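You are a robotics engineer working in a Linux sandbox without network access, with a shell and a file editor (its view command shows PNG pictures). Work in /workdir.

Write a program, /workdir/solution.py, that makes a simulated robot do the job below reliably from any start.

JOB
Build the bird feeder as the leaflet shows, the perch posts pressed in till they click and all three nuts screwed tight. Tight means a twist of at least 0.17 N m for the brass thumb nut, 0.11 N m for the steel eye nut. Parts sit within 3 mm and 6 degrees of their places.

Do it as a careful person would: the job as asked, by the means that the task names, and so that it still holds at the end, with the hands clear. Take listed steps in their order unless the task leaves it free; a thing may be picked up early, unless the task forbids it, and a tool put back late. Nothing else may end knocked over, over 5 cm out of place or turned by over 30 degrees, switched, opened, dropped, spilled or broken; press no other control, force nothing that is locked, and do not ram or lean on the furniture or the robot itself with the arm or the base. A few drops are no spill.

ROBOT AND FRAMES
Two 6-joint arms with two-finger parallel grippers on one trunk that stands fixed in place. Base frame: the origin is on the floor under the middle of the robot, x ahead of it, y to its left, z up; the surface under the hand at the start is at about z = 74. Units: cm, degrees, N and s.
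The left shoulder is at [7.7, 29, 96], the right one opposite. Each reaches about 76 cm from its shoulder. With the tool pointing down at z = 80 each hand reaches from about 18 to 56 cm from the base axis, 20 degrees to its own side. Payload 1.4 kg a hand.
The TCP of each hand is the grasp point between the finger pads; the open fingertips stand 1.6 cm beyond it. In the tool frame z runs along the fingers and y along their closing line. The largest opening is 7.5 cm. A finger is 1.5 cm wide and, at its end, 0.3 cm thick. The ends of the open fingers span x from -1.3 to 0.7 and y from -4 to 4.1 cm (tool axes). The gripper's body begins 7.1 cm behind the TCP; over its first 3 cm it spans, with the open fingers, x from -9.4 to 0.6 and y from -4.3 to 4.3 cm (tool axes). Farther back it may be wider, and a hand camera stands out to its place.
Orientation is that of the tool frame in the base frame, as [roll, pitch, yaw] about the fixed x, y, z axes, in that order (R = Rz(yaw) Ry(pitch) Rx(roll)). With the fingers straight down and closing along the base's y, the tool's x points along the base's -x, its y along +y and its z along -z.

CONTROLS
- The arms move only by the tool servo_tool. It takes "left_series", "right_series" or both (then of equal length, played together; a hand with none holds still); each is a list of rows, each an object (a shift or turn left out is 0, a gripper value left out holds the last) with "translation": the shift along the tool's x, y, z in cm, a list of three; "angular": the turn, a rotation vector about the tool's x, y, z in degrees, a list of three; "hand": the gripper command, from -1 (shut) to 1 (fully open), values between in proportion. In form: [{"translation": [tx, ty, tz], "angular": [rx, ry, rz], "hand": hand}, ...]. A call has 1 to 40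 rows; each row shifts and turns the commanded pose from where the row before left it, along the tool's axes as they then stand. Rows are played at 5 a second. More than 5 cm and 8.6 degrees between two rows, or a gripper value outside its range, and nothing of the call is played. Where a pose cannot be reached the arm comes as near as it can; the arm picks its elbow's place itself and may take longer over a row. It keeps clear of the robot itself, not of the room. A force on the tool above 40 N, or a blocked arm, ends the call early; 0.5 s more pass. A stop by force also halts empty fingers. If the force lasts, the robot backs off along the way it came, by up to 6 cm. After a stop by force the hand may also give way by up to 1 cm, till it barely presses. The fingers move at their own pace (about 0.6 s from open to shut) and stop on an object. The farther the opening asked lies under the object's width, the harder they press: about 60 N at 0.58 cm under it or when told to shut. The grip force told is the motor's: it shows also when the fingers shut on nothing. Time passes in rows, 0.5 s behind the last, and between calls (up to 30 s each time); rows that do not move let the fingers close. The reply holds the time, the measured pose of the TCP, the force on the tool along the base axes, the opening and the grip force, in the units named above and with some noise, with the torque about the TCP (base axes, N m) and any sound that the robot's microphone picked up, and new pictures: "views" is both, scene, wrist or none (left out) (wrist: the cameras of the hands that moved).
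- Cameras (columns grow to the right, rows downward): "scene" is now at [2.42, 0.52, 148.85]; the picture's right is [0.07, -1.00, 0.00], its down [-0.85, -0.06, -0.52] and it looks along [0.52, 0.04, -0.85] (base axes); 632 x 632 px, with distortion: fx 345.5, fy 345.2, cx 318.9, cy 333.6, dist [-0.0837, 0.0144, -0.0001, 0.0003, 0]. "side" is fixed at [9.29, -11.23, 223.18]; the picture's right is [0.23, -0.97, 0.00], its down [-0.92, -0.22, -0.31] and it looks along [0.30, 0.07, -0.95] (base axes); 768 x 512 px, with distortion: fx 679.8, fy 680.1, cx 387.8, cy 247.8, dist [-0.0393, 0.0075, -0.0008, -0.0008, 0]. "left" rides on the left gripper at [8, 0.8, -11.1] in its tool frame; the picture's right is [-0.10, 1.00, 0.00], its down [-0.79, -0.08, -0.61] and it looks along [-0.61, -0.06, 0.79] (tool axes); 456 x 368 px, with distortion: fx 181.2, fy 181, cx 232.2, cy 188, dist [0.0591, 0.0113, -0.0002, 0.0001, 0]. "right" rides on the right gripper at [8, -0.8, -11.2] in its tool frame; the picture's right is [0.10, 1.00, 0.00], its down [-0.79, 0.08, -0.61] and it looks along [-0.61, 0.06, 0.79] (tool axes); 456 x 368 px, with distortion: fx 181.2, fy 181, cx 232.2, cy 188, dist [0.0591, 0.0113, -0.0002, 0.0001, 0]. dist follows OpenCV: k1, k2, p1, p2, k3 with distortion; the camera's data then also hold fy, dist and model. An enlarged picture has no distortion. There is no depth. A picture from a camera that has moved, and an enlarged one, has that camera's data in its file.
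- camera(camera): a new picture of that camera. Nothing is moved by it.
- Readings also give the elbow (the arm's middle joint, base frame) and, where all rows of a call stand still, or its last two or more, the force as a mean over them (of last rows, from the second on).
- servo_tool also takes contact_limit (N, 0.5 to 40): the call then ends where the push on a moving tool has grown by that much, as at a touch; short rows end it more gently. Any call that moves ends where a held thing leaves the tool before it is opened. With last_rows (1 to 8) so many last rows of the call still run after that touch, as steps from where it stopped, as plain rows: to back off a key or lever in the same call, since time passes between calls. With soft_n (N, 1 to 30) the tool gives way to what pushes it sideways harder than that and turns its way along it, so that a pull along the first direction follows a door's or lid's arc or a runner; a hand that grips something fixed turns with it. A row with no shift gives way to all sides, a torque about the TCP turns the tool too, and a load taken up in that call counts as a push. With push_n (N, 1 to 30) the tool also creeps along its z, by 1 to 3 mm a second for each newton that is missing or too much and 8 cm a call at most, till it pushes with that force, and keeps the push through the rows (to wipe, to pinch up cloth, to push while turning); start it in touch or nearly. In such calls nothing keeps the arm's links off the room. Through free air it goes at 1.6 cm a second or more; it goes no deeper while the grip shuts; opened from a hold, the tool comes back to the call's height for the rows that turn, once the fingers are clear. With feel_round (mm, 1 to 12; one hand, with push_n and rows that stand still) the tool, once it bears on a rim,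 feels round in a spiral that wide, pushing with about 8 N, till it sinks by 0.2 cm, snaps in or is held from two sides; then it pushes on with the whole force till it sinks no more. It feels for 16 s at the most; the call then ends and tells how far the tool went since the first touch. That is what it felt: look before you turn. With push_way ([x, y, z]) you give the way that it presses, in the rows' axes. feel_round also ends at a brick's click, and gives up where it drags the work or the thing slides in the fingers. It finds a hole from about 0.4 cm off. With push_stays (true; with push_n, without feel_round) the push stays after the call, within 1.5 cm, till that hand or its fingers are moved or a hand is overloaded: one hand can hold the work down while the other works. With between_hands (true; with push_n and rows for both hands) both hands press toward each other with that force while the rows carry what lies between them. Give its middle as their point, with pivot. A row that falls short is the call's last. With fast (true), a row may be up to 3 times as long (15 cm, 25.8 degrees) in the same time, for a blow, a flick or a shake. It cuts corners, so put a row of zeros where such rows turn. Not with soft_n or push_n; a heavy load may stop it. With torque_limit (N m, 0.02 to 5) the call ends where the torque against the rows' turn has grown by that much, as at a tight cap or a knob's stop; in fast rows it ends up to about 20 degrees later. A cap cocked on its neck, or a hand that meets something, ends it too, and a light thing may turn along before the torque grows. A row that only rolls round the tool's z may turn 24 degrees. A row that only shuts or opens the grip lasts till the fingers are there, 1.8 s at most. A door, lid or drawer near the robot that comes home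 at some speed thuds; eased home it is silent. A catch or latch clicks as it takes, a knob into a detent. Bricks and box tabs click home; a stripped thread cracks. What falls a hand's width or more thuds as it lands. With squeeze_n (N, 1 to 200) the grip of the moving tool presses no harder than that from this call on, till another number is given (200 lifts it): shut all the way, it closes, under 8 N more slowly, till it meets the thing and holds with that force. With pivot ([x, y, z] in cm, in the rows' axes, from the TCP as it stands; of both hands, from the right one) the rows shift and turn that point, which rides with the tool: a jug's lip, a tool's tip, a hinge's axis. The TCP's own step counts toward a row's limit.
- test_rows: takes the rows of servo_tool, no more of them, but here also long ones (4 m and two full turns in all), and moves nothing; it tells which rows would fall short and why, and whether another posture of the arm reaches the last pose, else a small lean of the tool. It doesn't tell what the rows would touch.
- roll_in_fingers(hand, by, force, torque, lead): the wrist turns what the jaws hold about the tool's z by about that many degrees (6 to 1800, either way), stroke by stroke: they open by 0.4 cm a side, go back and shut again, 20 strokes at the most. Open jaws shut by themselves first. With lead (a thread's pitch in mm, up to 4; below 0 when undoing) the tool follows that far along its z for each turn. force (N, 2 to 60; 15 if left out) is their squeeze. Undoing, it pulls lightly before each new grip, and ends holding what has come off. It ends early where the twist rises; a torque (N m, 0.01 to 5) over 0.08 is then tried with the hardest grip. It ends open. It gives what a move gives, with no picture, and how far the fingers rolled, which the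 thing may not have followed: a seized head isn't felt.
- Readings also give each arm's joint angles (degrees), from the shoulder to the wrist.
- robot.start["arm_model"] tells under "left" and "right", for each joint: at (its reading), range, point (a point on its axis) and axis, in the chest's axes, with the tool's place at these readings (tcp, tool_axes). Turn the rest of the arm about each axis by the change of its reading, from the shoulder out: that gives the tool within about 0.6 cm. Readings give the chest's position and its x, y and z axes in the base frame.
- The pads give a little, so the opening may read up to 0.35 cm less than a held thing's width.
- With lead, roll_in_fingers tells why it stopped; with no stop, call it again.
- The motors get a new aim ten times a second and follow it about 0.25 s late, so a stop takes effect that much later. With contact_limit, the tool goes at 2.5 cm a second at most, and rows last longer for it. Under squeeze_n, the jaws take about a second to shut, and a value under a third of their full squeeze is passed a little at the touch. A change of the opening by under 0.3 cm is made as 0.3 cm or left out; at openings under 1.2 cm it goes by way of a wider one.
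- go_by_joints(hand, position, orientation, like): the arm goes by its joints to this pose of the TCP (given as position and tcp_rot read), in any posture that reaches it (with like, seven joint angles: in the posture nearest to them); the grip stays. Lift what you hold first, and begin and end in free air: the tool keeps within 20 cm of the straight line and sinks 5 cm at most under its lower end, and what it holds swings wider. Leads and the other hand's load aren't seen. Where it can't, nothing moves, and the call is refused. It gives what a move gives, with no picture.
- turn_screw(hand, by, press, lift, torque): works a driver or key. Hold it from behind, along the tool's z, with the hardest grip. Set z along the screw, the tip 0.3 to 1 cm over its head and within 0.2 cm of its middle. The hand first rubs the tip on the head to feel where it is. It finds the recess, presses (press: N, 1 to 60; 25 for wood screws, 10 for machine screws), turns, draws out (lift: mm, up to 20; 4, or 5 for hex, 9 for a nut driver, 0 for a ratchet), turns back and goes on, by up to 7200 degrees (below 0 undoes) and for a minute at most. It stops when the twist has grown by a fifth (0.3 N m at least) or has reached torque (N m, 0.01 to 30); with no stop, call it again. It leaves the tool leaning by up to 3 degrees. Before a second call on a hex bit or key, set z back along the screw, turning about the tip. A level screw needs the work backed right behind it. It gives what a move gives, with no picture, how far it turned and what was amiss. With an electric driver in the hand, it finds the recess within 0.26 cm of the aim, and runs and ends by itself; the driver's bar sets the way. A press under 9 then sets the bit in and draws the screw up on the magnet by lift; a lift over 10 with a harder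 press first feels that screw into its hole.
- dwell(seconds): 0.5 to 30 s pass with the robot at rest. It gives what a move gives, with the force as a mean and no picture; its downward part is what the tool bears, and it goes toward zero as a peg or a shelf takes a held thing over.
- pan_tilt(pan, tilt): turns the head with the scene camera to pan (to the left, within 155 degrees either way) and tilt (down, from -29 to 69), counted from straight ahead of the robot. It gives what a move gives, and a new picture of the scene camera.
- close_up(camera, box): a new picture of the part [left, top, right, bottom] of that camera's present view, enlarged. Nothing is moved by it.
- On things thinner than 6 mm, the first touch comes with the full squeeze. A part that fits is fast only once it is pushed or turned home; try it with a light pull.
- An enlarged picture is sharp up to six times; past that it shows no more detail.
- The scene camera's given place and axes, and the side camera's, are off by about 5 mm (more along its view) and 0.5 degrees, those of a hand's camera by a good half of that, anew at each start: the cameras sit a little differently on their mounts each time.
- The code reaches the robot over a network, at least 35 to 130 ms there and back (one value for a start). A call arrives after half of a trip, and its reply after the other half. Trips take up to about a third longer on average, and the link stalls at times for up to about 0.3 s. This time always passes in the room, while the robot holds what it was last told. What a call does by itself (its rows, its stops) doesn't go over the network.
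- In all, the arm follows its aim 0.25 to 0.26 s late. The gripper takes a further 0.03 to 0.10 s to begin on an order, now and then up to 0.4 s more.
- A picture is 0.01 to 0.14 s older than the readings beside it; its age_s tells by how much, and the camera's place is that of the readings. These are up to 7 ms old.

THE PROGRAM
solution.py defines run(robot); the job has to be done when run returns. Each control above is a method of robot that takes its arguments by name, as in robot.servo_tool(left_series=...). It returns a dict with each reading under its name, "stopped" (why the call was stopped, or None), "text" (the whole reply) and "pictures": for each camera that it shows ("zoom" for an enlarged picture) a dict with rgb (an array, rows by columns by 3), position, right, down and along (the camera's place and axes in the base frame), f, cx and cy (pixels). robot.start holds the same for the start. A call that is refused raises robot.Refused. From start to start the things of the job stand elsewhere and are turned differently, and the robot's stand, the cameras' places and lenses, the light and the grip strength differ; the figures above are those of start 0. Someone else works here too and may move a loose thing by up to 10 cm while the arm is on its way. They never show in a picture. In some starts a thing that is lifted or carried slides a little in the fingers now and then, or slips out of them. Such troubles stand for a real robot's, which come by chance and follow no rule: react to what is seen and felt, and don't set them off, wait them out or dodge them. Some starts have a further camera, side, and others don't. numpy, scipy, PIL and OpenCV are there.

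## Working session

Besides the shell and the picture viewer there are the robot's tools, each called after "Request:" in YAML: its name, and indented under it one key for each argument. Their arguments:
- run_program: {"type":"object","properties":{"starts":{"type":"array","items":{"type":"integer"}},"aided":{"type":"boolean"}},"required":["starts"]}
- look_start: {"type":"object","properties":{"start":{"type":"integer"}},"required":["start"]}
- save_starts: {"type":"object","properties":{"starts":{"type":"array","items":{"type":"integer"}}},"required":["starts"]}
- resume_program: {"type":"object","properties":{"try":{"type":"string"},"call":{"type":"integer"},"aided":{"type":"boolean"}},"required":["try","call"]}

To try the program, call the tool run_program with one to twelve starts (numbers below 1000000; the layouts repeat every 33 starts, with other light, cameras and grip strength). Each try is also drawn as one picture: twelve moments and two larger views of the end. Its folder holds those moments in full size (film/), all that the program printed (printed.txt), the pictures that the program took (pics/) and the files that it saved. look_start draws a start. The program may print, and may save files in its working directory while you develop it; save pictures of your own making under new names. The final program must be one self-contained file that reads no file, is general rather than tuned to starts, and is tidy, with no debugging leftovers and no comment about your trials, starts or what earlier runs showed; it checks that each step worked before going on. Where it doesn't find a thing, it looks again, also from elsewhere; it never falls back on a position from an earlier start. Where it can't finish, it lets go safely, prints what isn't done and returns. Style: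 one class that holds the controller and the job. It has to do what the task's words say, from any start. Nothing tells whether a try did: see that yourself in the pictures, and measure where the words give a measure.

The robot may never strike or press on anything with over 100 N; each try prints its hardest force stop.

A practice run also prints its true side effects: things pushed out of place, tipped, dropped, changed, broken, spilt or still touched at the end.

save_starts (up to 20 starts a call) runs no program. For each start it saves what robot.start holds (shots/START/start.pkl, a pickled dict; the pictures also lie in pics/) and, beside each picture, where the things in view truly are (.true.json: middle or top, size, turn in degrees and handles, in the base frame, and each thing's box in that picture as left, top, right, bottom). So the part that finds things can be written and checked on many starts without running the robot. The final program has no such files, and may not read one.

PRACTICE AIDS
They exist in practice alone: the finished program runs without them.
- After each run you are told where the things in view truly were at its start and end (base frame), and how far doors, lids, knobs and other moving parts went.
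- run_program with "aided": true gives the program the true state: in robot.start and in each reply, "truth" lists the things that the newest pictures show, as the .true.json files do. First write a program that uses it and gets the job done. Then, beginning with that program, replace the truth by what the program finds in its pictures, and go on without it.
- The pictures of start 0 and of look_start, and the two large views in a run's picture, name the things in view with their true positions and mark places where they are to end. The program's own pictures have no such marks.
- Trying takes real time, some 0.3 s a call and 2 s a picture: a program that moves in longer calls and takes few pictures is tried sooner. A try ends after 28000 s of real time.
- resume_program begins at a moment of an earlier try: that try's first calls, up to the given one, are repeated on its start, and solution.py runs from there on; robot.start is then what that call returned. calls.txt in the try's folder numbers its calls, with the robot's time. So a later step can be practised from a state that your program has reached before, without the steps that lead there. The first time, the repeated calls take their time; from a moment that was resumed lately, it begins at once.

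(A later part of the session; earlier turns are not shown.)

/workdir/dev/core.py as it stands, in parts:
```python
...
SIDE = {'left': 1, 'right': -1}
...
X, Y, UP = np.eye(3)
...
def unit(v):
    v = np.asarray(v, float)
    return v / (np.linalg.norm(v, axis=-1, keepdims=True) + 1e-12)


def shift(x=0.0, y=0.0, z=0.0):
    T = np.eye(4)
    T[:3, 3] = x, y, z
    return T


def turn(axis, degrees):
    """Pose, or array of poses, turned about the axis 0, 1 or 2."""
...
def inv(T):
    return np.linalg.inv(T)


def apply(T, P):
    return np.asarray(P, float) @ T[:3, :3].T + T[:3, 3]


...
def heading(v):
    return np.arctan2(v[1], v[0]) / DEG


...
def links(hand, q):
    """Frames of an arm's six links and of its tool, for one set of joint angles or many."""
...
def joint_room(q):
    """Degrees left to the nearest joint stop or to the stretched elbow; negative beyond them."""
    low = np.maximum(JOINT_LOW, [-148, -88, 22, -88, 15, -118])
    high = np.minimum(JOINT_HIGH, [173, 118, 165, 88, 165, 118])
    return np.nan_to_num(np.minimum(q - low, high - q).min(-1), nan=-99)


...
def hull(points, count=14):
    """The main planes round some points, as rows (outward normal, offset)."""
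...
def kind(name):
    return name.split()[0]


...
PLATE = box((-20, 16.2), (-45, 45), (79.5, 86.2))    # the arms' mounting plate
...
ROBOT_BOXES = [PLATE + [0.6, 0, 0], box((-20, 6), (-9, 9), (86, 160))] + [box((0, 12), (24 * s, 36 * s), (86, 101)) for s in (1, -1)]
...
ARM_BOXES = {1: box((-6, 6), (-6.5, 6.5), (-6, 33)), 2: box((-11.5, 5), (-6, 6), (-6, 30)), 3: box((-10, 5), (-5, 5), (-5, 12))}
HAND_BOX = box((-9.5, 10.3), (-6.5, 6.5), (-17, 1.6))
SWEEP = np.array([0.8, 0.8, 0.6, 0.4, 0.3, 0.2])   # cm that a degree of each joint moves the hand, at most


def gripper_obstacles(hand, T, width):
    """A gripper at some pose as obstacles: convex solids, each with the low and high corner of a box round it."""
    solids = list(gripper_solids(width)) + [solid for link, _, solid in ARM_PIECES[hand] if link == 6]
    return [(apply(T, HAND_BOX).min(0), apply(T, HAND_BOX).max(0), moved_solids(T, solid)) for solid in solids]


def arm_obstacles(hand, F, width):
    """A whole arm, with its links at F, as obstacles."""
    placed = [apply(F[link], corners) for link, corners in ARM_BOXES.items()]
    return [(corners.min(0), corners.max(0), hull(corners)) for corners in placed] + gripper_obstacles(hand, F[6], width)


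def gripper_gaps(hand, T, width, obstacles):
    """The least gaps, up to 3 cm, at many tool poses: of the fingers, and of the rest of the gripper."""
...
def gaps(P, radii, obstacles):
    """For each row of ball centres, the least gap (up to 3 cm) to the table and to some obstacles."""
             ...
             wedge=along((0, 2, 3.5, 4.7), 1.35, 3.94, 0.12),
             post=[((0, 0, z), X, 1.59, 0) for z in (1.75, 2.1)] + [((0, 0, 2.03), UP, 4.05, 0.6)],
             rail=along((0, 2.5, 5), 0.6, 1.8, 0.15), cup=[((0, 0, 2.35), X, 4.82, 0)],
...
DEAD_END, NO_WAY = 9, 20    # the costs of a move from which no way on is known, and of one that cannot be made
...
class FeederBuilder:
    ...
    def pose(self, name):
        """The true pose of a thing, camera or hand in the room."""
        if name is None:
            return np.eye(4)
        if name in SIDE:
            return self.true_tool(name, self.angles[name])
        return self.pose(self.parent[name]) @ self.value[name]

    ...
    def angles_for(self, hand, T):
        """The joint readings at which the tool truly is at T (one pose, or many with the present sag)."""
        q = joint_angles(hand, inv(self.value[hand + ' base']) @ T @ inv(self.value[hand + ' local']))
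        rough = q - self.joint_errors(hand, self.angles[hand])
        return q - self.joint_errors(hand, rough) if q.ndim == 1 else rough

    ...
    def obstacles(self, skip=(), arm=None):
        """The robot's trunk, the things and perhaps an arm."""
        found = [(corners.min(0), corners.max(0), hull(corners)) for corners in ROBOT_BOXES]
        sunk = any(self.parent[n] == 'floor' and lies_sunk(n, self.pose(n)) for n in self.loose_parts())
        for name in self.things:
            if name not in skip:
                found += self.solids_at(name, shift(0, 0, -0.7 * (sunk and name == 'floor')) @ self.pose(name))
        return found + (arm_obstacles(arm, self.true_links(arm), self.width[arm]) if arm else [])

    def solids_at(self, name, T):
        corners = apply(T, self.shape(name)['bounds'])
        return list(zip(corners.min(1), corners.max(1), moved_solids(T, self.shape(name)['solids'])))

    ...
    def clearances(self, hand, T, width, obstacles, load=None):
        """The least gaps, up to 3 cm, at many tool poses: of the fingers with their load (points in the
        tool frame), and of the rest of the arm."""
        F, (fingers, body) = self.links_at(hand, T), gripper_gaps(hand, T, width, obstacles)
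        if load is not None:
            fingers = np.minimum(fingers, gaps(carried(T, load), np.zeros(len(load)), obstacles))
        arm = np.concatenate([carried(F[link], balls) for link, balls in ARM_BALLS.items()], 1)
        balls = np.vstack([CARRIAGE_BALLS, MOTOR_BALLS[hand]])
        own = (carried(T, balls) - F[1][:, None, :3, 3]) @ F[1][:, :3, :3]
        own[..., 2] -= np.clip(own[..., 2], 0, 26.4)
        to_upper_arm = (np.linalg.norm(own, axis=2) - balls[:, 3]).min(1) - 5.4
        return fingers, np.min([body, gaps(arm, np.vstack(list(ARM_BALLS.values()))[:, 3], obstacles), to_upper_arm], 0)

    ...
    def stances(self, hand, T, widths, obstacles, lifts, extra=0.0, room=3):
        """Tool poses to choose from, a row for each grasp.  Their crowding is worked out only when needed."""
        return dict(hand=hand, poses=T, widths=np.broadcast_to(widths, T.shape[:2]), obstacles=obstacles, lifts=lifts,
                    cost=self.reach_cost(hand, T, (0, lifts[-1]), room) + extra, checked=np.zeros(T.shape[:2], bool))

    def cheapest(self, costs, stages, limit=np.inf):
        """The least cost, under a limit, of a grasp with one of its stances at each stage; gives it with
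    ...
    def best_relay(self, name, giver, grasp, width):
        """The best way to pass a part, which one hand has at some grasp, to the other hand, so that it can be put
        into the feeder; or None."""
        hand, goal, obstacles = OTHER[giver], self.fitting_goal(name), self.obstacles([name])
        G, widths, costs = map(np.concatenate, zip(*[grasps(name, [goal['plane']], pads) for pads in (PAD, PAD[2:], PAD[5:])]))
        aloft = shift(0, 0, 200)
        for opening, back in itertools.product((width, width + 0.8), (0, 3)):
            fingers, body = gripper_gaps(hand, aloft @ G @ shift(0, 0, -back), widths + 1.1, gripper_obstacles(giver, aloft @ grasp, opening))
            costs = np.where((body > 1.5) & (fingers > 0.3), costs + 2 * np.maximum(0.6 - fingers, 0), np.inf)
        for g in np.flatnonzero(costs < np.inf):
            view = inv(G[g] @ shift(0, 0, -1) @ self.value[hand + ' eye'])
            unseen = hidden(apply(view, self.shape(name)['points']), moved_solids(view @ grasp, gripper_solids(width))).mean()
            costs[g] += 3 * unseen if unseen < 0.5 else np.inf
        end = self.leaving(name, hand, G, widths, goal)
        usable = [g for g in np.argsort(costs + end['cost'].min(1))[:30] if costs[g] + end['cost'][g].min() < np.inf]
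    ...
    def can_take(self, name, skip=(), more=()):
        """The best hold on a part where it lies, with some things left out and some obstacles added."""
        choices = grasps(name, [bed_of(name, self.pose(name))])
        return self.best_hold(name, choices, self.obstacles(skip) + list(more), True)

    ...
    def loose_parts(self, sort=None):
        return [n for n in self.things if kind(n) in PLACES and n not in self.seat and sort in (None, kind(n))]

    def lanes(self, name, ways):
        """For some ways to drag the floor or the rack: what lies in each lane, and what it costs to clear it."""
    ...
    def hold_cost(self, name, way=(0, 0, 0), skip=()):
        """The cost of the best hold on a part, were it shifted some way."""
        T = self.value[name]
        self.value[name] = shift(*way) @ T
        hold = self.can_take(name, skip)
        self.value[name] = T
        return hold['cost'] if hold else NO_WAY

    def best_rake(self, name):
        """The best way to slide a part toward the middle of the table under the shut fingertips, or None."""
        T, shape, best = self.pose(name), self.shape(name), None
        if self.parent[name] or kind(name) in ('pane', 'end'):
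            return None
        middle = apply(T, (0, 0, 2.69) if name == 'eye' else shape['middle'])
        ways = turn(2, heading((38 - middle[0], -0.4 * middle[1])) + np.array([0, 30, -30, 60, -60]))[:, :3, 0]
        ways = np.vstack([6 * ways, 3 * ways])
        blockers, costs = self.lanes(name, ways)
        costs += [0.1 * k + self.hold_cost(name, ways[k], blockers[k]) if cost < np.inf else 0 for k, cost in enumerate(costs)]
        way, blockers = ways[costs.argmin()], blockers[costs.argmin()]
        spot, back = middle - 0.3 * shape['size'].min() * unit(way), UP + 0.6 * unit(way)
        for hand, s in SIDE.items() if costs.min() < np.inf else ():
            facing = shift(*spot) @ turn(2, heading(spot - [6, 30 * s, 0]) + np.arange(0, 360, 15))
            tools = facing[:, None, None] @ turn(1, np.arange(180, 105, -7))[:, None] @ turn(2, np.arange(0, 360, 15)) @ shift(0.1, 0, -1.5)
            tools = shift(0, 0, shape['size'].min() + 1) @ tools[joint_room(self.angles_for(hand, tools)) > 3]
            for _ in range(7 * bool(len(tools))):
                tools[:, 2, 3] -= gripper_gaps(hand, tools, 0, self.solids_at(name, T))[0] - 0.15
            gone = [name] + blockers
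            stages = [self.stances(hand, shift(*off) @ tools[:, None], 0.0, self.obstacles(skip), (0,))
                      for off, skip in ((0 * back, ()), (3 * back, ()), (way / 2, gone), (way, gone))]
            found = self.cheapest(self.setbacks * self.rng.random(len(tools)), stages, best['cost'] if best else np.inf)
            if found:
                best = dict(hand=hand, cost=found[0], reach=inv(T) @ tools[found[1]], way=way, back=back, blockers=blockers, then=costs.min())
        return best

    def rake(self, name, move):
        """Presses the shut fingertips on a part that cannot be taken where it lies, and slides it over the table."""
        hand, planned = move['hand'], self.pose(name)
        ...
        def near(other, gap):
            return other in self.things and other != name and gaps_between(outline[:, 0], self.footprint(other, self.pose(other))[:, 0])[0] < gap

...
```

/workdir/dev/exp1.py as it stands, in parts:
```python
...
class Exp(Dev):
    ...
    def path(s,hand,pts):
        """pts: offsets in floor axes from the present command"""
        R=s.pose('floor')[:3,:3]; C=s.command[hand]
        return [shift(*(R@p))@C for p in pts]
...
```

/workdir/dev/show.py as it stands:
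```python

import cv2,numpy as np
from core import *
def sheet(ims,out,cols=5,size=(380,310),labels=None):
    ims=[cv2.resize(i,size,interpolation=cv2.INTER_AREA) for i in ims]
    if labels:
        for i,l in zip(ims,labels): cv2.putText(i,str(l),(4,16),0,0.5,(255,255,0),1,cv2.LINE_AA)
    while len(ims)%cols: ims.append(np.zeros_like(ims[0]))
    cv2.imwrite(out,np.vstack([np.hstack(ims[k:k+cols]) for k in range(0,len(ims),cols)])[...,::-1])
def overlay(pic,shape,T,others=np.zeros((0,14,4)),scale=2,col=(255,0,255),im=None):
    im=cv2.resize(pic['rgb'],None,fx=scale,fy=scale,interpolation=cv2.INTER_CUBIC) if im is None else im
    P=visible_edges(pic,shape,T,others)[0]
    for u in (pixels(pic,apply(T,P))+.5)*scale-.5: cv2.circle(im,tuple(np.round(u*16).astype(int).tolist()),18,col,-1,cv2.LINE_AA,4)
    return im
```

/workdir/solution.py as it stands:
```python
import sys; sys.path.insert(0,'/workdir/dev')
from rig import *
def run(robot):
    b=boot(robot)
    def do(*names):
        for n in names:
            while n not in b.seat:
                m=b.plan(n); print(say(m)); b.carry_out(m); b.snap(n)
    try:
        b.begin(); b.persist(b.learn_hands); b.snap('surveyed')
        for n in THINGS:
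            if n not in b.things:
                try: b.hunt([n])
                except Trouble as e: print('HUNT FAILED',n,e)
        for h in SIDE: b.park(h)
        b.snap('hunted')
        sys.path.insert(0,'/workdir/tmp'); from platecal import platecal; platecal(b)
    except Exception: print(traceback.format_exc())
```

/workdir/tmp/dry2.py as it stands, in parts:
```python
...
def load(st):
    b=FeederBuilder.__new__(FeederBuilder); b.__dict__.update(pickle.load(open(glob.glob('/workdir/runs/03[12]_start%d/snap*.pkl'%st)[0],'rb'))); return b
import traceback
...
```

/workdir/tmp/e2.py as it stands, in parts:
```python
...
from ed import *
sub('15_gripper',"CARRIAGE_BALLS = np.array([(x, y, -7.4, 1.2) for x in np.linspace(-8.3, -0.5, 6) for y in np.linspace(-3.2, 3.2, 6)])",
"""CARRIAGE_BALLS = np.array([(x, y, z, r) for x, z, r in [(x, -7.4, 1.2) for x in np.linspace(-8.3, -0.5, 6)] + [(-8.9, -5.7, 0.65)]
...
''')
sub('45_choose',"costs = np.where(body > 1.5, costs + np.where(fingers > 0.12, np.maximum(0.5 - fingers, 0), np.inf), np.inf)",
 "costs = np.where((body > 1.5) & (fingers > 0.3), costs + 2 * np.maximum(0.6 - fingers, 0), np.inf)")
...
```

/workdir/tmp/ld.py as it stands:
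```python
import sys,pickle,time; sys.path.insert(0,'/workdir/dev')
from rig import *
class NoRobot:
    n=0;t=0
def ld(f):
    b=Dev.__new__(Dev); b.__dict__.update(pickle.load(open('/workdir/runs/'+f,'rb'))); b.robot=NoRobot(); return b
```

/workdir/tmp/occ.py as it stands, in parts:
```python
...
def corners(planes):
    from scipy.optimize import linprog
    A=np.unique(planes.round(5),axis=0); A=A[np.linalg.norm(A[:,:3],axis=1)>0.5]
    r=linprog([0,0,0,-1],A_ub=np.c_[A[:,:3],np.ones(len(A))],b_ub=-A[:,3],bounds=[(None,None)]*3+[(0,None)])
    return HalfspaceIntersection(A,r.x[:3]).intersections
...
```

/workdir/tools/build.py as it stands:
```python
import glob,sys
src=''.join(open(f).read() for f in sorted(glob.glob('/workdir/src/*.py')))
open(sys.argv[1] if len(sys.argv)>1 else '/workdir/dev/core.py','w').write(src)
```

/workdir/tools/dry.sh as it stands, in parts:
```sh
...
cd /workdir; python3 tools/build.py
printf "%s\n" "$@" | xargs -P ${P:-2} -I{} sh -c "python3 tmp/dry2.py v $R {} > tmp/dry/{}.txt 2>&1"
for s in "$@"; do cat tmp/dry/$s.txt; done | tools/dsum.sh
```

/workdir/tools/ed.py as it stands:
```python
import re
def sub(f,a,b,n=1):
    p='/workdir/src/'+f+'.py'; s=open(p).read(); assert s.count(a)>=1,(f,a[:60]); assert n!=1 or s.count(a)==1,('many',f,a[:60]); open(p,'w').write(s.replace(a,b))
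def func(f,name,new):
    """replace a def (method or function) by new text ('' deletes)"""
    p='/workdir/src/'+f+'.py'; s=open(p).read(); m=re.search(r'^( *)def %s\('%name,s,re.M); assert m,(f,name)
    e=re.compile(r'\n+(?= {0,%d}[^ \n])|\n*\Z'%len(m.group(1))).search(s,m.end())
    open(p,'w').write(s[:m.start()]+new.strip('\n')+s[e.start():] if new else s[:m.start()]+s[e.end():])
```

```bash
cd /workdir && cat > tmp/e1.py <<'EOF'
import sys; sys.path.insert(0,'tools')
from ed import *
sub('40_plan','''        if load is not None:
            fingers = np.minimum(fingers, gaps(''','''        near = T[:, 0, 3] < 32
        if near.any():    # the robot keeps clear of its own plate by the readings
            read = ALOFT @ links(hand, np.nan_to_num(self.angles_for(hand, T[near])))[-1]
            to_fingers, to_body = gripper_gaps(hand, read, np.broadcast_to(width, len(T))[near], [box_obstacle(apply(ALOFT, PLATE))])
            fingers[near] = np.minimum(fingers[near], np.where(to_fingers < 3, to_fingers - 0.4, 3))
            body[near] = np.minimum(body[near], to_body)
        if load is not None:
            fingers = np.minimum(fingers, gaps(''')
sub('40_plan',"[(corners.min(0), corners.max(0), hull(corners)) for corners in ROBOT_BOXES]","list(map(box_obstacle, ROBOT_BOXES))")
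sub('15_gripper','''    placed = [apply(F[link], corners) for link, corners in ARM_BOXES.items()]
    return [(corners.min(0), corners.max(0), hull(corners)) for corners in placed] + gripper_obstacles(hand, F[6], width)''','''    return [box_obstacle(apply(F[link], corners)) for link, corners in ARM_BOXES.items()] + gripper_obstacles(hand, F[6], width)''')
sub('15_gripper','''def gripper_obstacles(hand, T, width):
    """A gripper at some pose as obstacles: convex solids, each with the low and high corner of a box round it."""''','''def box_obstacle(corners):
    """An obstacle is a convex solid with the low and high corner of a box round it."""
    return corners.min(0), corners.max(0), hull(corners)


def gripper_obstacles(hand, T, width):
    """A gripper at some pose as obstacles."""''')
sub('15_gripper','''SWEEP = np''','''ALOFT = shift(0, 0, 200)    # takes things far from the table, to tell their gaps among themselves
SWEEP = np''')
sub('45_choose','''        aloft = shift(0, 0, 200)
''','')
sub('45_choose','aloft @','ALOFT @',2)
sub('27_grips',"[((0, 0, 2.03), UP, 4.05, 0.6)],","[((0, 0, 2.03), UP, 4.05, 0.6), ((0, 0, 0.4), X, 0.99, 4), ((0, 0, 3.55), X, 0.79, 4)],")
func('60_room','best_rake','''
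    def best_rake(self, name):
        """The best way to slide a part toward the middle of the table under the shut fingertips, or None."""
        T, shape, best = self.pose(name), self.shape(name), None
        if self.parent[name] or kind(name) in ('pane', 'end'):
            return None
        middle = apply(T, (0, 0, 2.69) if name == 'eye' else shape['middle'])
        ways = turn(2, heading((38 - middle[0], -0.4 * middle[1])) + np.array([0, 30, -30, 60, -60]))[:, :3, 0]
        ways = np.vstack([6 * ways, 3 * ways])
        blockers, costs = self.lanes(name, ways)
        costs += [0.1 * k + self.hold_cost(name, ways[k], blockers[k]) if cost < np.inf else 0 for k, cost in enumerate(costs)]
        way, blockers = ways[costs.argmin()], blockers[costs.argmin()]
        back, gone = UP + 0.6 * unit(way), [name] + blockers
        for behind, hand in itertools.product((0.3, 0.15, 0.05), SIDE) if costs.min() < np.inf else ():
            spot = middle - behind * shape['size'].min() * unit(way)
            facing = shift(*spot) @ turn(2, heading(spot - [6, 30 * SIDE[hand], 0]) + np.arange(0, 360, 15))
            tools = facing[:, None, None] @ turn(1, np.arange(180, 105, -7))[:, None] @ turn(2, np.arange(0, 360, 15)) @ shift(0.1, 0, -1.5)
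            tools = shift(0, 0, shape['size'].min() + 1) @ tools[joint_room(self.angles_for(hand, tools)) > 3]
            for _ in range(7 * bool(len(tools))):
                tools[:, 2, 3] -= gripper_gaps(hand, tools, 0, self.solids_at(name, T))[0] - 0.15
            stages = [self.stances(hand, shift(*off) @ tools[:, None], 0.0, self.obstacles(skip), (0,))
                      for off, skip in ((0 * back, ()), (3 * back, ()), (way / 2, gone), (way, gone))]
            extra = 10 * (0.3 - behind) + self.setbacks * self.rng.random(len(tools))
            found = self.cheapest(extra, stages, best['cost'] if best else np.inf)
            if found:
                best = dict(hand=hand, cost=found[0], reach=inv(T) @ tools[found[1]], way=way, back=back, blockers=blockers, then=costs.min())
        return best
''')
s=open('tmp/dry2.py').read()
s=s.replace("glob.glob('/workdir/runs/03[12]_start%d/snap*.pkl'%st)[0]","sorted(glob.glob('/workdir/runs/03[1278]_start%d/snap*.pkl'%st))[-1]")
open('tmp/dry2.py','w').write(s)
EOF
python3 tmp/e1.py && python3 tools/build.py && ls runs/03[1278]_start*/snap* | tr '\n' ' '; cat tools/dsum.sh; cat > tmp/t2.py <<'EOF'
exec(open('tmp/ld.py').read())
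import glob
for run,n in (('038_start1','wedge'),('036_start1','wedge'),('038_start12',None)):
    b=ld(sorted(glob.glob('runs/%s/snap*.pkl'%run))[-1][5:]); b.setbacks=0
    if n is None: n=max(b.loose_parts('post'),key=lambda n:b.pose(n)[0,3])
    t=time.time(); h=b.can_take(n); print(run,n,np.round(b.pose(n)[:3,3],1),h and (h['hand'],h['cost'],h['width']),time.time()-t)
    r=b.best_rake(n); print(r and (r['hand'],r['cost'],r['way'],np.round((b.pose(n)@r['reach'])[:3,2:],2).T),time.time()-t)
EOF
python3 tmp/t2.py
```

```text
runs/031_start0/snap0043.pkl runs/031_start1/snap0045.pkl runs/031_start10/snap0043.pkl runs/031_start11/snap0045.pkl runs/031_start2/snap0043.pkl runs/031_start3/snap0043.pkl runs/031_start4/snap0043.pkl runs/031_start5/snap0043.pkl runs/031_start6/snap0043.pkl runs/031_start7/snap0042.pkl runs/031_start8/snap0043.pkl runs/031_start9/snap0043.pkl runs/032_start12/snap0042.pkl runs/032_start13/snap0042.pkl runs/032_start14/snap0043.pkl runs/032_start15/snap0043.pkl runs/032_start16/snap0043.pkl runs/032_start17/snap0043.pkl runs/032_start18/snap0042.pkl runs/032_start19/snap0043.pkl runs/037_start20/snap0043.pkl runs/037_start21/snap0043.pkl runs/037_start22/snap0044.pkl runs/037_start23/snap0043.pkl runs/037_start24/snap0043.pkl runs/037_start25/snap0043.pkl runs/037_start26/snap0041.pkl runs/037_start26/snap0065.pkl runs/037_start27/snap0043.pkl runs/037_start28/snap0043.pkl runs/037_start29/snap0044.pkl runs/037_start30/snap0044.pkl runs/037_start31/snap0044.pkl runs/038_start1/snap0045.pkl runs/038_start1/snap0067.pkl runs/038_start11/snap0043.pkl runs/038_start12/snap0042.pkl runs/038_start12/snap0077.pkl runs/038_start13/snap0042.pkl runs/038_start13/snap0057.pkl runs/038_start16/snap0043.pkl runs/038_start16/snap0062.pkl runs/038_start18/snap0042.pkl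 runs/038_start18/snap0057.pkl runs/038_start3/snap0042.pkl runs/038_start3/snap0068.pkl runs/038_start7/snap0042.pkl runs/038_start7/snap0061.pkl #!/bin/bash
# summary of dry logs, one line a start
cat "$@" | grep -v carry | grep -E "START|SETBACK|table|None|drag|hunt|rake|Stopped|Not done|Left|BEYOND|calls|Error" | grep -v route | sed -E 's/^ *[0-9]+s sim +[0-9]+ //; s/MOVE //; s/ table cost / /; s/ tilt /t/; s/ slant /s/; s/\(.*//; s/\[.install.*//; s/ +/ /g; s/(hunt \w+ ?[0-9]?) .*/\1/' | awk '/^START/{printf "\n%s:",$0; last=""; next} {if($0!=last) printf " %s;",$0; last=$0}' | cut -c1-${W:-520}; echo
038_start1 wedge [17.6 13.2 74. ] None 2.3790247440338135
('left', np.float64(1.2598982705203055), array([ 5.81, -1.51,  0.  ]), array([[-0.57, -0.03, -0.82],
       [17.35, 13.46, 79.02]])) 7.74577522277832
036_start1 wedge [17.9 13.3 74. ] None 2.418623208999634
('left', np.float64(1.1894828534923898), array([ 5.8 , -1.53,  0.  ]), array([[-0.57, -0.03, -0.82],
       [17.66, 13.51, 79.03]])) 7.845987319946289
038_start12 post 4 [ 80.  -39.6  74.8] None 0.10134124755859375
None 0.9679882526397705
```

```bash
cd /workdir && grep -E " rake |raked|pressed" runs/03[3-6]*/out.txt | cut -c1-170 | head -60; ls runs/036_start12/snap*
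```

```text
runs/034_start12/out.txt:#42 34s rake roof left 0.4250852704179089 [-0.38 -5.99  0.  ] 21.0
runs/034_start12/out.txt:#57 56s rake roof left 0.4250852704179089 [-0.38 -5.99  0.  ] 21.004202363314107
runs/034_start12/out.txt:#66 56s rake roof left 0.4250852704179089 [-0.38 -5.99  0.  ] 20.956013521995914
runs/034_start12/out.txt:#75 56s rake roof left 0.4250852704179089 [-0.38 -5.99  0.  ] 20.9284735573643
runs/034_start12/out.txt:#84 56s rake roof left 0.4250852704179089 [-0.38 -5.99  0.  ] 20.910123776442617
runs/034_start6/out.txt:#43 38s rake roof left 1.1574269165504518 [-1.41 -5.83  0.  ] 35.0
runs/034_start6/out.txt:#51 52s pressed 0.65 [ 0.14  0.14 -0.27] [-4.6, -0.5, 1.5]
runs/034_start6/out.txt:#52 56s raked None [1.8, 1.2, -0.8]
runs/034_start6/out.txt:#63 64s rake roof left 1.1574269165504518 [-5.46 -2.49  0.  ] 35.0
runs/034_start6/out.txt:#72 80s pressed 0.65 [0.18 0.03 0.01] [-2.3, 0.7, 0.7]
runs/034_start6/out.txt:#73 84s raked None [1.6, -0.7, 0.4]
runs/034_start6/out.txt:#84 91s rake roof left 0.7769269031515312 [-5.45 -2.52  0.  ] 28.0
runs/034_start6/out.txt:#93 112s pressed 0.65 [ 0.41  0.14 -0.06] [1.0, -1.1, 2.0]
runs/034_start6/out.txt:#94 115s raked None [4.2, 0.6, 0.8]
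runs/035_start1/out.txt:#62 46s rake wedge left 1.6438731169446783 [ 5.8  -1.54  0.  ] 42.0
runs/035_start1/out.txt:#88 79s rake wedge right 1.2860768989522162 [ 5.81 -1.51  0.  ] 35.0
runs/035_start1/out.txt:#124 133s rake wedge right 1.7825150094223436 [ 5.81 -1.52  0.  ] 35.0
runs/035_start1/out.txt:#140 156s rake wedge right 1.9228541154402028 [ 5.8  -1.52  0.  ] 28.0
runs/035_start1/out.txt:#157 178s rake wedge left 1.9849662301999171 [ 5.81 -1.52  0.  ] 42.0
runs/035_start1/out.txt:#164 190s pressed 0.65 [-0.26 -0.02 -0.35] [2.1, 1.1, 5.0]
runs/035_start1/out.txt:#165 194s raked None [-1.7, 0.4, 2.7]
runs/035_start1/out.txt:#197 225s rake eye right 0.4250852704179089 [-5.4   2.62  0.  ] 21.0
runs/035_start1/out.txt:#205 241s pressed 0.65 [ 0.06 -0.08 -0.67] [-4.5, 0.4, 0.5]
runs/035_start1/out.txt:#206 245s raked None [1.9, -1.9, 2.5]
runs/035_start5/out.txt:#81 78s rake eye right 4.351452351313375 [-5.75 -1.72  0.  ] 56.0
runs/035_start5/out.txt:#88 85s pressed 0.65 [ 0.04  0.03 -0.37] [-4.5, -0.9, 1.4]
runs/035_start5/out.txt:#89 89s raked None [2.1, 0.1, 0.1]
runs/035_start5/out.txt:#100 98s rake eye right 2.3104635787682817 [-5.78 -1.61  0.  ] 42.0
runs/035_start5/out.txt:#108 115s pressed 0.65 [ 0.42  0.16 -0.1 ] [2.2, 0.1, 1.2]
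runs/035_start5/out.txt:#109 118s raked None [1.9, 1.7, -0.3]
runs/035_start6/out.txt:#43 38s rake eye right 2.3059271880297794 [-6.    0.24  0.  ] 49.0
runs/035_start6/out.txt:#51 53s pressed 0.65 [-0.1   0.01 -0.64] [-0.6, 1.0, 0.6]
runs/035_start6/out.txt:#52 57s raked None [3.4, -0.5, 1.9]
runs/035_start6/out.txt:#63 67s rake eye right 3.4606212339417612 [-5.99  0.27  0.  ] 49.0
runs/035_start6/out.txt:#70 89s pressed 0.65 [ 0.09  0.03 -0.6 ] [-2.0, -0.1, 1.3]
runs/035_start6/out.txt:#71 93s raked None [2.2, -0.6, -0.5]
runs/036_start1/out.txt:#62 45s rake wedge left 1.1847282071004537 [ 5.8  -1.55  0.  ] 35.0
runs/036_start1/out.txt:#96 92s rake wedge right 1.3664434835341135 [ 5.8  -1.53  0.  ] 35.0
runs/036_start1/out.txt:#110 120s rake wedge right 1.1875450059769412 [5.79 1.58 0.  ] 28.0
runs/036_start1/out.txt:#127 147s rake wedge right 1.433930561313552 [5.79 1.58 0.  ] 35.0
runs/036_start1/out.txt:#144 175s rake wedge right 1.2661332710510587 [ 5.8  -1.53  0.  ] 28.0
runs/036_start12/out.txt:#523 623s rake post 4 right 6.321800711399141 [-5.6   2.16  0.  ] 70.0
runs/036_start12/out.txt:#530 634s pressed 0.65 [ 0.21 -0.06 -0.18] [1.3, -0.1, 1.5]
runs/036_start12/out.txt:#531 638s raked None [1.6, -0.9, -1.2]
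runs/036_start12/out.txt:#562 683s rake post 4 right 3.494460801666901 [-5.61  2.13  0.  ] 63.0
runs/036_start12/out.txt:#568 693s pressed 0.65 [ 0.15  0.23 -0.18] [-5.3, 1.3, 2.7]
runs/036_start12/out.txt:#569 697s raked None [2.6, 0.5, -1.0]
runs/036_start12/out.txt:#581 705s rake post 4 right 3.056443416273468 [-5.91 -1.06  0.  ] 56.0
runs/036_start12/out.txt:#591 728s pressed 0.65 [ 0.11 -0.08 -0.07] [-4.1, -0.5, 1.4]
runs/036_start12/out.txt:#592 732s raked None [2.0, -0.4, -0.5]
runs/036_start12/out.txt:#604 742s rake post 4 right 3.067718294342902 [-5.91 -1.06  0.  ] 56.0
runs/036_start12/out.txt:#611 762s pressed 0.65 [ 0.14 -0.02 -0.2 ] [-5.4, 0.9, 2.3]
runs/036_start12/out.txt:#612 765s raked None [1.2, -0.6, -0.2]
runs/036_start12/out.txt:#624 774s rake post 4 right 3.019867266055381 [-5.91 -1.06  0.  ] 56.0
runs/036_start12/out.txt:#630 792s pressed 0.65 [ 0.42 -0.03 -0.11] [-5.2, 0.4, 2.3]
runs/036_start12/out.txt:#631 796s raked None [3.0, -0.4, -0.2]
runs/036_start12/out.txt:#643 806s rake post 4 right 3.0158597845456905 [-5.91 -1.05  0.  ] 56.00000000000003
runs/036_start12/out.txt:#651 827s pressed 0.65 [ 0.1   0.05 -0.09] [-2.1, 0.9, 2.6]
runs/036_start12/out.txt:#652 830s raked None [2.2, -0.2, -0.7]
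runs/036_start12/out.txt:#664 839s rake post 4 right 2.842511631976115 [-5.91 -1.03  0.  ] 56.0
runs/036_start12/snap0042.pkl
runs/036_start12/snap0174.pkl
runs/036_start12/snap0224.pkl
runs/036_start12/snap0272.pkl
runs/036_start12/snap0315.pkl
runs/036_start12/snap0344.pkl
runs/036_start12/snap0360.pkl
runs/036_start12/snap0388.pkl
runs/036_start12/snap0407.pkl
runs/036_start12/snap0468.pkl
runs/036_start12/snap0483.pkl
runs/036_start12/snap0683.pkl
runs/036_start12/snap0798.pkl
runs/036_start12/snap0810.pkl
runs/036_start12/snap0821.pkl
runs/036_start12/snap0832.pkl
```

```bash
cd /workdir && cat > tmp/e1.py <<'EOF'
import sys; sys.path.insert(0,'tools')
from ed import *
func('60_room','best_rake','''
    def fingertips_on(self, hand, name, spot):
        """The tool poses within a hand's reach in which its shut fingertips hover over a spot, just clear of a part and the table."""
        facing = shift(*spot) @ turn(2, heading(spot - [6, 30 * SIDE[hand], 0]) + np.arange(0, 360, 15))
        tools = facing[:, None, None] @ turn(1, np.arange(180, 105, -7))[:, None] @ turn(2, np.arange(0, 360, 15)) @ shift(0.1, 0, -1.5)
        tools = shift(0, 0, self.shape(name)['size'].min() + 1) @ tools[joint_room(self.angles_for(hand, tools)) > 3]
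        for _ in range(7 * bool(len(tools))):
            tools[:, 2, 3] -= gripper_gaps(hand, tools, 0, self.solids_at(name, self.pose(name)))[0] - 0.15
        return tools

    def best_rake(self, name):
        """The best way to slide a part toward the middle of the table with the shut fingertips, or None.  They
        had better catch behind an edge than merely press on it."""
        T, shape, best = self.pose(name), self.shape(name), None
        if self.parent[name] or kind(name) in ('pane', 'end'):
            return None
        middle = apply(T, (0, 0, 2.69) if name == 'eye' else shape['middle'])
        ways = turn(2, heading((38 - middle[0], -0.4 * middle[1])) + np.array([0, 30, -30, 55, -55, 80, -80]))[:, :3, 0]
        ways = np.vstack([6 * ways, 3 * ways])
        blockers, costs = self.lanes(name, ways)
        costs += [0.1 * k + self.hold_cost(name, ways[k], blockers[k]) if cost < np.inf else 0 for k, cost in enumerate(costs)]
        for k, behind, hand in itertools.product(np.argsort(costs)[:5], (0.6, 0.3, 0.12), SIDE):
            way, limit = ways[k], best['cost'] if best else 2 * NO_WAY
            tools = self.fingertips_on(hand, name, middle - behind * shape['size'].min() * unit(way)) if costs[k] < limit - 2 else []
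            if not len(tools):
                continue
            back, gone = UP + 0.6 * unit(way), [name] + blockers[k]
            stages = [self.stances(hand, shift(*off) @ tools[:, None], 0.0, self.obstacles(skip), (0,))
                      for off, skip in ((0 * back, ()), (3 * back, ()), (way / 2, gone), (way, gone))]
            caught = 0.15 - gripper_gaps(hand, shift(*0.7 * unit(way)) @ tools, 0, self.solids_at(name, T))[0]
            found = self.cheapest(costs[k] + 10 * np.clip(0.4 - caught, 0, 0.4) + self.setbacks * self.rng.random(len(tools)), stages, limit)
            if found:
                best = dict(hand=hand, cost=found[0], reach=inv(T) @ tools[found[1]], way=way, back=back, blockers=blockers[k], then=costs[k])
        return best
''')
EOF
python3 tmp/e1.py && python3 tools/build.py && cat > tmp/t2.py <<'EOF'
exec(open('tmp/ld.py').read())
import glob
for run,n in (('038_start1/snap0067','wedge'),('036_start12/snap0483',None),('036_start12/snap0683',None),('038_start12/snap0077',None),('038_start1/snap0067','eye'),('031_start5/snap0043','eye'),('031_start6/snap0043','eye'),('031_start6/snap0043','roof')):
    b=ld(run+'.pkl'); b.setbacks=0
    if n is None: n=max(b.loose_parts('post'),key=lambda n:b.pose(n)[0,3])
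    if n not in b.things: continue
    t=time.time(); h=b.can_take(n); print(run,n,np.round(b.pose(n)[:3,3],1),np.round(b.pose(n)[:3,2],1),h and (h['hand'],h['cost'],h['width']),time.time()-t)
    r=b.best_rake(n); print('   ',r and (r['hand'],round(r['cost'],1),round(r['then'],1),r['way'],np.round((b.pose(n)@r['reach']@shift(0,0,1.5))[:3,2:],2).T.ravel()),time.time()-t)
EOF
python3 tmp/t2.py
```

```text
038_start1/snap0067 wedge [17.6 13.2 74. ] [ 0. -0.  1.] None 2.2017111778259277
    ('left', np.float64(5.3), np.float64(3.8), array([ 5.81, -1.51,  0.  ]), array([-0.57, -0.03, -0.82, 16.51, 13.41, 77.46])) 6.137486934661865Traceback (most recent call last):
  File "/workdir/tmp/t2.py", line 5, in <module>
    if n is None: n=max(b.loose_parts('post'),key=lambda n:b.pose(n)[0,3])
                    ~~~^^^^^^^^^^^^^^^^^^^^^^^^^^^^^^^^^^^^^^^^^^^^^^^^^^^
ValueError: max() iterable argument is empty
```

```bash
cd /workdir && sed -i "s#('036_start12/snap0483',None),##" tmp/t2.py && python3 tmp/t2.py
```

```text
038_start1/snap0067 wedge [17.6 13.2 74. ] [ 0. -0.  1.] None 2.306039333343506
    ('left', np.float64(5.3), np.float64(3.8), array([ 5.81, -1.51,  0.  ]), array([-0.57, -0.03, -0.82, 16.51, 13.41, 77.46])) 6.434181451797485
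036_start12/snap0683 post 4 [ 80.4 -38.5  74.8] [-0.8  0.5  0. ] None 0.10889983177185059
    ('right', np.float64(9.3), np.float64(2.7), array([-5.91, -1.02,  0.  ]), array([  0.82,   0.13,  -0.56,  78.92, -37.46,  75.97])) 1.8595986366271973
038_start12/snap0077 post 4 [ 80.  -39.6  74.8] [-1.   0.3  0. ] None 0.10576629638671875
    None 1.9097189903259277
038_start1/snap0067 eye [ 69.  -34.   75.2] [-0.3 -0.9 -0.2] ('right', np.float64(5.128770012840672), np.float64(2.0)) 0.04051470756530762
    ('right', np.float64(3.5), np.float64(2.8), array([-5.4 ,  2.61,  0.  ]), array([  0.46,   0.07,  -0.88,  68.44, -36.56,  74.92])) 1.9065327644348145
031_start5/snap0043 eye [ 77.8 -16.6  75.2] [-0.4  0.9 -0.2] None 0.02633213996887207
    None 2.2054338455200195
031_start6/snap0043 eye [67.7 -5.5 75.2] [-0.2  1.  -0.2] ('right', np.float64(8.637471704985462), np.float64(4.3)) 0.04532027244567871
    ('right', np.float64(10.4), np.float64(7.5), array([-1.82, -2.39,  0.  ]), array([ 0.57,  0.09, -0.82, 67.22, -2.6 , 75.29])) 7.700279235839844
031_start6/snap0043 roof [71.4 41.  73.9] [ 0. -0.  1.] ('left', np.float64(2.224321807536376), np.float64(2.4)) 0.06463265419006348
    ('left', np.float64(3.8), np.float64(2.4), array([-0.93, -5.93,  0.  ]), array([ 0.51,  0.26, -0.82, 72.03, 44.16, 78.05])) 1.0874755382537842
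```

```bash
cd /workdir && cat > tmp/t2.py <<'EOF'
exec(open('tmp/ld.py').read())
import core
for run,n in (('036_start12/snap0683','post 4'),('038_start12/snap0077','post 4'),('031_start5/snap0043','eye')):
  b=ld(run+'.pkl'); b.setbacks=0
  print(run,np.round(b.pose(n)[:3,3],1),np.round(b.pose(n)[:3,2],2),np.round(b.value['right base'][:3,3],2),np.round(b.value['right joints'],1))
  u=unit(np.r_[(np.array([6,-30])-b.pose(n)[:2,3]),0])
  for d in (0,0.5,1,1.5,2,2.5,3,4):
    T=b.value[n]; b.value[n]=shift(*d*u)@T
    h=b.can_take(n); r=b.best_rake(n)
    print(d,h and (round(h['cost'],1),h['width'],np.round((b.pose(n)@h['reach'])[:3,1:3].T.ravel(),2),np.round(b.angles_for('right',b.pose(n)@h['reach']))),r and (round(r['cost']-r['then'],1),np.round(r['way'],1)))
    b.value[n]=T
EOF
python3 tmp/t2.py; grep -n "post" runs/036_start12/*.txt | grep -i "start\|truth" | head
```

```text
036_start12/snap0683 [ 80.4 -38.5  74.8] [-0.84  0.54  0.01] [ 0.91 -0.56 -0.09] [ 0.2  0.   0.1  1.4  1.1  3.8  0.   0.1 -0.   0.5  1.1 -0. ]
0 None (np.float64(6.7), array([-5.9, -1. ,  0. ]))
0.5 None (np.float64(6.7), array([-5.9, -1. ,  0. ]))
1 (np.float64(12.8), np.float64(0.79), array([ 0.04,  0.96, -0.26,  0.81, -0.19, -0.56]), array([ -2.,  86.,  28.,   8.,  98., -16.])) (np.float64(6.1), array([-5.9, -1. ,  0. ]))
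1.5 (np.float64(11.5), np.float64(0.79), array([ 0.49,  0.77,  0.41,  0.78, -0.19, -0.59]), array([-6., 82., 37.,  6., 95., 31.])) (np.float64(5.4), array([-5. , -3.4,  0. ]))
2 (np.float64(10.9), np.float64(0.79), array([ 0.29,  0.92,  0.26,  0.77, -0.07, -0.63]), array([-7., 85., 28., 14., 88., 15.])) (np.float64(4.3), array([-5. , -3.4,  0. ]))
2.5 (np.float64(8.7), np.float64(1.59), array([-0.21,  0.97, -0.14,  0.81,  0.1 , -0.58]), array([ -8.,  85.,  30.,   9.,  78., -22.])) (np.float64(4.6), array([-5. , -3.3,  0. ]))
3 (np.float64(8.0), np.float64(1.59), array([-0.21,  0.97, -0.14,  0.81,  0.1 , -0.58]), array([ -8.,  82.,  36.,   6.,  77., -22.])) (np.float64(5.1), array([-5.9, -0.9,  0. ]))
4 (np.float64(5.5), np.float64(1.59), array([ 0.3 ,  0.94,  0.14,  0.75, -0.14, -0.64]), array([-6., 82., 33., 13., 93., 10.])) (np.float64(2.6), array([-2.5, -1.6,  0. ]))
038_start12/snap0077 [ 80.  -39.6  74.8] [-0.95  0.31  0.  ] [ 0.21 -0.94  0.35] [ 0.2  0.6 -1.3  1.5  0.8  3.7  0.   0.   0.2  0.4  0.9 -0. ]
0 None None
0.5 None None
1 (np.float64(11.9), np.float64(0.79), array([ 0.28,  0.87,  0.41,  0.81,  0.01, -0.59]), array([-10.,  86.,  29.,   9.,  80.,  20.])) None
1.5 (np.float64(11.0), np.float64(0.79), array([ 0.28,  0.87,  0.41,  0.81,  0.01, -0.59]), array([-10.,  83.,  36.,   6.,  80.,  20.])) (np.float64(12.4), array([-5. , -3.3,  0. ]))
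2 (np.float64(11.0), np.float64(0.79), array([ 0.28,  0.87,  0.41,  0.81,  0.01, -0.59]), array([-10.,  80.,  41.,   3.,  80.,  20.])) (np.float64(8.4), array([-5. , -3.3,  0. ]))
2.5 (np.float64(10.5), np.float64(0.79), array([ 0.05,  0.99,  0.14,  0.77,  0.05, -0.64]), array([-9., 83., 32., 13., 79., -1.])) (np.float64(7.1), array([-5.1, -3.2,  0. ]))
3 (np.float64(8.5), np.float64(1.59), array([ 0.3 ,  0.92,  0.26,  0.78, -0.08, -0.62]), array([-9., 87., 25., 14., 87., 14.])) (np.float64(3.6), array([-1.6, -2.5,  0. ]))
4 (np.float64(6.5), np.float64(1.59), array([ 0.05,  0.99,  0.14,  0.77,  0.05, -0.64]), array([-10.,  82.,  33.,  13.,  79.,  -1.])) (np.float64(5.4), array([-5.1, -3.2,  0. ]))
031_start5/snap0043 [ 77.8 -16.6  75.2] [-0.45  0.87 -0.19] [-0.25  0.13  0.48] [ 0.1  0.  -1.2 -0.6 -0.  -1.3  0.   0.   0.3  0.6  0.9 -0. ]
0 None None
0.5 None None
1 None None
1.5 None None
2 None (np.float64(7.6), array([-1.3,  2.7,  0. ]))
2.5 None (np.float64(7.4), array([-1.3,  2.7,  0. ]))
3 (np.float64(9.8), np.float64(3.22), array([ 0.38,  0.88,  0.29,  0.76, -0.12, -0.63]), array([ 15.,  84.,  29.,  18., 108.,  39.])) (np.float64(5.7), array([-1. , -2.8,  0. ]))
4 None (np.float64(6.9), array([-4.6,  3.8,  0. ]))
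runs/036_start12/out.txt:15:#24 5s confirm post 1 [0.83 0.48 0.27] needs 0.36 colour 0.89 part 1.00
runs/036_start12/out.txt:16:#25 5s confirm post 2 [0.78 0.53] needs 0.37 colour 0.83 part 1.00
runs/036_start12/out.txt:17:#26 5s confirm post 3 [0.77 0.43] needs 0.38 colour 0.95 part 1.00
runs/036_start12/out.txt:24:missing ['post 4']
runs/036_start12/out.txt:54:   [24] right post 1 s0.70 n125 part1.00 moved0.18 odd2
runs/036_start12/out.txt:55:   [25] right post 1 s0.69 n104 part1.02 moved0.05 odd1
runs/036_start12/out.txt:56:   [26] right post 1 s0.59 n60 part1.00 moved0.10 odd2
runs/036_start12/out.txt:59:   [27] right post 1 s0.54 n59 part0.95 moved0.07 odd1
runs/036_start12/out.txt:61:#74 74s carry post 1 zmax 82
runs/036_start12/out.txt:63:   [29] right post 1 s0.49 n58 part0.94 moved0.04 odd1
```

```bash
cd /workdir && cat > tmp/t2.py <<'EOF'
exec(open('tmp/ld.py').read())
b=ld('031_start5/snap0043.pkl'); b.setbacks=0; name='eye'
T=b.pose(name); middle=apply(T,(0,0,2.69)); print(middle)
ways = turn(2, heading((38 - middle[0], -0.4 * middle[1])) + np.array([0, 30, -30, 55, -55, 80, -80]))[:, :3, 0]
ways = np.vstack([6 * ways, 3 * ways])
blockers, costs = b.lanes(name, ways)
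print(blockers,costs)
costs += [0.1 * k + b.hold_cost(name, ways[k], blockers[k]) if cost < np.inf else 0 for k, cost in enumerate(costs)]
print(np.round(costs,1))
for behind in (.6,.3,.12,0):
    t=b.fingertips_on('right',name,middle-behind*2*unit(ways[0])); print(behind,len(t))
    if len(t): print(np.sort(joint_room(b.angles_for('right',t)))[-5:], np.sort(b.clearances('right',t,0,b.obstacles())[1])[-5:], ((joint_room(b.angles_for('right',t))>3)&(b.clearances('right',t,0,b.obstacles())[1]>.35)).sum())
EOF
python3 tmp/t2.py; cat dev/rig.py | head -80; cat tools/mk.py
```

```text
[ 76.57 -14.27  74.68]
[['post 2'], [], ['leaflet'], [], ['leaflet'], [], ['leaflet'], [], [], [], [], ['leaflet'], [], ['leaflet']] [ 2.  0. inf  0. inf  0. inf  0.  0.  0.  0. inf  0. inf]
[11.7 20.1  inf  9.5  inf 20.5  inf 20.7 10.5 11.8 21.   inf 21.2  inf]
0.6 92
[27.7  28.95 29.58 30.84 31.17] [-0.59 -0.52 -0.49 -0.43 -0.29] 0
0.3 121
[30.42 32.29 32.53 33.96 34.06] [-0.5  -0.47 -0.36 -0.26  0.08] 0
0.12 135
[32.33 33.82 34.2  35.27 35.51] [-0.34 -0.29 -0.25 -0.23  0.26] 0
0 150
[33.63 35.28 35.43 36.13 36.38] [-0.08  0.03  0.11  0.24  0.37] 1
"""dev wrapper: logging, pictures, snapshots for resume"""
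from core import *
import core,sys,pickle,time,os,traceback,glob
from show import overlay
np.set_printoptions(suppress=True,linewidth=200,precision=2)
class Proxy:
    def __init__(s,robot,n=0): s.r=robot; s.n=n; s.start=robot.start; s.Refused=robot.Refused; s.t=robot.start['t']; s.log=open('moves.txt','w',buffering=1); s.w={}; s.w0=time.time()
    def __getattr__(s,k):
        def f(**a):
            w=time.time(); out=getattr(s.r,k)(**a); w=time.time()-w; s.w[k]=s.w.get(k,0)+w; s.n+=1; s.t=out.get('t',s.t)
            if k not in('close_up','test_rows'):
                hs=[h for h in SIDE if h+'_series' in a or a.get('hand')==h]
                s.log.write('%d %.1f (%.1f) %s %s rows%s %s\n'%(s.n,s.t,w,k,{x:v for x,v in a.items() if 'series' not in x},[len(a.get(h+'_series',[])) for h in hs],' '.join('%s p%s F%s M%s w%s f%s'%(h[0],out[h+'_position'],out[h+'_force'],out[h+'_ft_torque'],out[h+'_width'],out[h+'_finger_force']) for h in hs))+''.join('    '+l+'\n' for l in said(out)))
            return out
        return f
def said(r): return [l for l in r['text'].split('\n') if l and not l.startswith(('left_','right_','chest','head','t:')) and 'joints allow' not in l and 'stops so far' not in l]
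class Dev(FeederBuilder):
    k=0; keep=True; most=12; tries=4
    def note(s,*w):
        if w[0]=='fit':
            _,n,p,f=w; s.k+=1
            print('   [%d] %s %s s%.2f n%d part%.2f moved%.2f odd%.0f'%(s.k,p['camera'],n,f['score'],f['count'],f['part'],f['moved'],f.get('odd',0)))
            if s.keep:
                im=p.get('im'); p['im']=overlay(p,s.shape(n),f['pose'],s.screens(p,n),1.5,(255,0,255) if f['score']>0.38 else (255,0,0),im); p.setdefault('k',s.k)
                cv2.imwrite('f%04d.jpg'%p['k'],p['im'][...,::-1])
                if n in s.things and (s.parent[n] in SIDE or s.keep=='all'): pickle.dump(dict(pic={k:p[k] for k in('rgb','f','cx','cy','camera')},view=s.pose(s.eye(p['camera'])),poses={m:s.pose(m) for m in s.things+list(SIDE)},width=dict(s.width),name=n),open('f%04d.pkl'%p['k'],'wb'))
        elif w[0]=='around':
            _,p,sh,f,ap=w; s.k+=1; print('   [%d] %s ALL s%.2f n%d part0.00 moved%.2f odd%.0f'%(s.k,p['camera'],f['score'],f['count'],ap[0],f.get('odd',0)))
            if s.keep: p['im']=overlay(p,sh,f['pose'],NOTHING,1.5,(0,255,255)); p.setdefault('k',s.k); cv2.imwrite('f%04d.jpg'%p['k'],p['im'][...,::-1])
        elif w[0]=='route':
            if w[1]: print('#%d %.0fs carry'%(s.robot.n,s.robot.t),w[1],'RRT' if not w[2] else 'zmax %.0f'%s.tools_at(s.carrier(w[1]),np.array(w[2]))[:,2,3].max())
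        elif w[0]=='snap': s.snap(w[1:])
        elif w[0]=='move': print('#%d %.0fs'%(s.robot.n,s.robot.t),say(w[1]))
        elif w[0]=='setback': print('#%d %.0fs SETBACK'%(s.robot.n,s.robot.t),w[1],[(f.name,f.lineno) for f in traceback.extract_tb(w[1].__traceback__)[1:]] if isinstance(w[1],Trouble) else traceback.format_exc()); s.bad=getattr(s,'bad',0)+1; s.snap('setback'); assert s.bad<s.most and s.setbacks<s.tries,'enough'
        elif w[0]=='offsets':
            if str(w[1])!=getattr(s,'lastoff',''): print('      off',w[1])
            s.lastoff=str(w[1])
        elif w[0]=='hunted':
            M=w[1]; im=M['rgb'].copy(); view=inv(s.pose(s.eye(M['camera'])))
            for n in s.things: overlay(M,s.shape(n),view@s.pose(n),s.screens(M,n),1,im=im)
            cv2.imwrite('hunt%d.jpg'%s.robot.n,im[...,::-1]); print('hunted; missing',[n for n in THINGS if n not in s.things])
        elif w[0]=='survey':
            M=w[1]; im=M['rgb'].copy(); view=inv(s.pose('scene'))
            for n in s.things: overlay(M,s.shape(n),view@s.pose(n),s.screens(M,n),1,im=im)
            cv2.imwrite('survey%d.jpg'%s.robot.n,cv2.resize(im[im.shape[0]//4:im.shape[0]*4//5],None,fx=.6,fy=.6,interpolation=cv2.INTER_AREA)[...,::-1]); print('missing',[n for n in THINGS if n not in s.things])
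        else: print('#%d %.0fs'%(s.robot.n,s.robot.t),*[said({'text':x}) if isinstance(x,str) and '\n' in x else x for x in w])
    def snap(s,tag=''):
        d={k:v for k,v in s.__dict__.items() if k!='robot'}
        d['lens']={c:{k:v for k,v in p.items() if k in('rgb','f','cx','cy','dist')} for c,p in s.lens.items()}; d['reply']={k:v for k,v in s.reply.items() if k!='pictures'}
        pickle.dump(d,open('snap%04d.pkl'%s.robot.n,'wb')); print('SNAP',s.robot.n,tag,'t=%.0f wall %.0f cpu %.0f'%(s.robot.t,time.time()-s.robot.w0,time.process_time()),{k:int(v) for k,v in s.robot.w.items()})
def boot(robot,snap=None):
    sys.stdout=open('out.txt','w',buffering=1)
    if snap is None: return Dev(Proxy(robot))
    b=Dev.__new__(Dev); b.__dict__.update(pickle.load(open(snap,'rb'))); b.robot=Proxy(robot,int(snap[-8:-4])); b.__dict__.setdefault('adrift',set()); b.__dict__.setdefault('mirages',[]); return b
def say(m): return None if m is None else 'MOVE %s %s RELAY cost %.1f w%.1f slant %.0f grasp %s'%(m['name'],m['hand'],m['cost'],m['width'],apart(m['grasp'],m['reach'])[1],m['grasp'][:3,2:].T.ravel()) if m.get('relayed') else 'MOVE %s %s %s cost %.1f w%.1f tilt %.0f slant %.0f to %s grasp at %s'%(m['name'],m['hand'],'fit' if m['goal']['fits'] else 'table',m['cost'],m['width'],180-tilt(m['target']@m['grasp']),apart(m['grasp'],m['reach'])[1],m['target'][:3,3],m['grasp'][:3,3])
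#!/usr/bin/env python3
"""mk.py RUN CALL 'body' -> writes a dev solution.py"""
import sys,subprocess,textwrap
snap='' if sys.argv[1]=='-' else ",'/workdir/runs/%s/snap%04d.pkl'"%(sys.argv[1],int(sys.argv[2]))
open('/workdir/solution.py','w').write('''import sys; sys.path.insert(0,'/workdir/dev')
from rig import *
def run(robot):
    b=boot(robot%s)
    def do(*names):
        for n in names:
            while n not in b.seat:
                m=b.plan(n); print(say(m)); b.carry_out(m); b.snap(n)
    try:
%s
    except Exception: print(traceback.format_exc())
'''%(snap,textwrap.indent(sys.argv[3],' '*8)))
subprocess.run(['python3','/workdir/tools/build.py'],cwd='/workdir')
```

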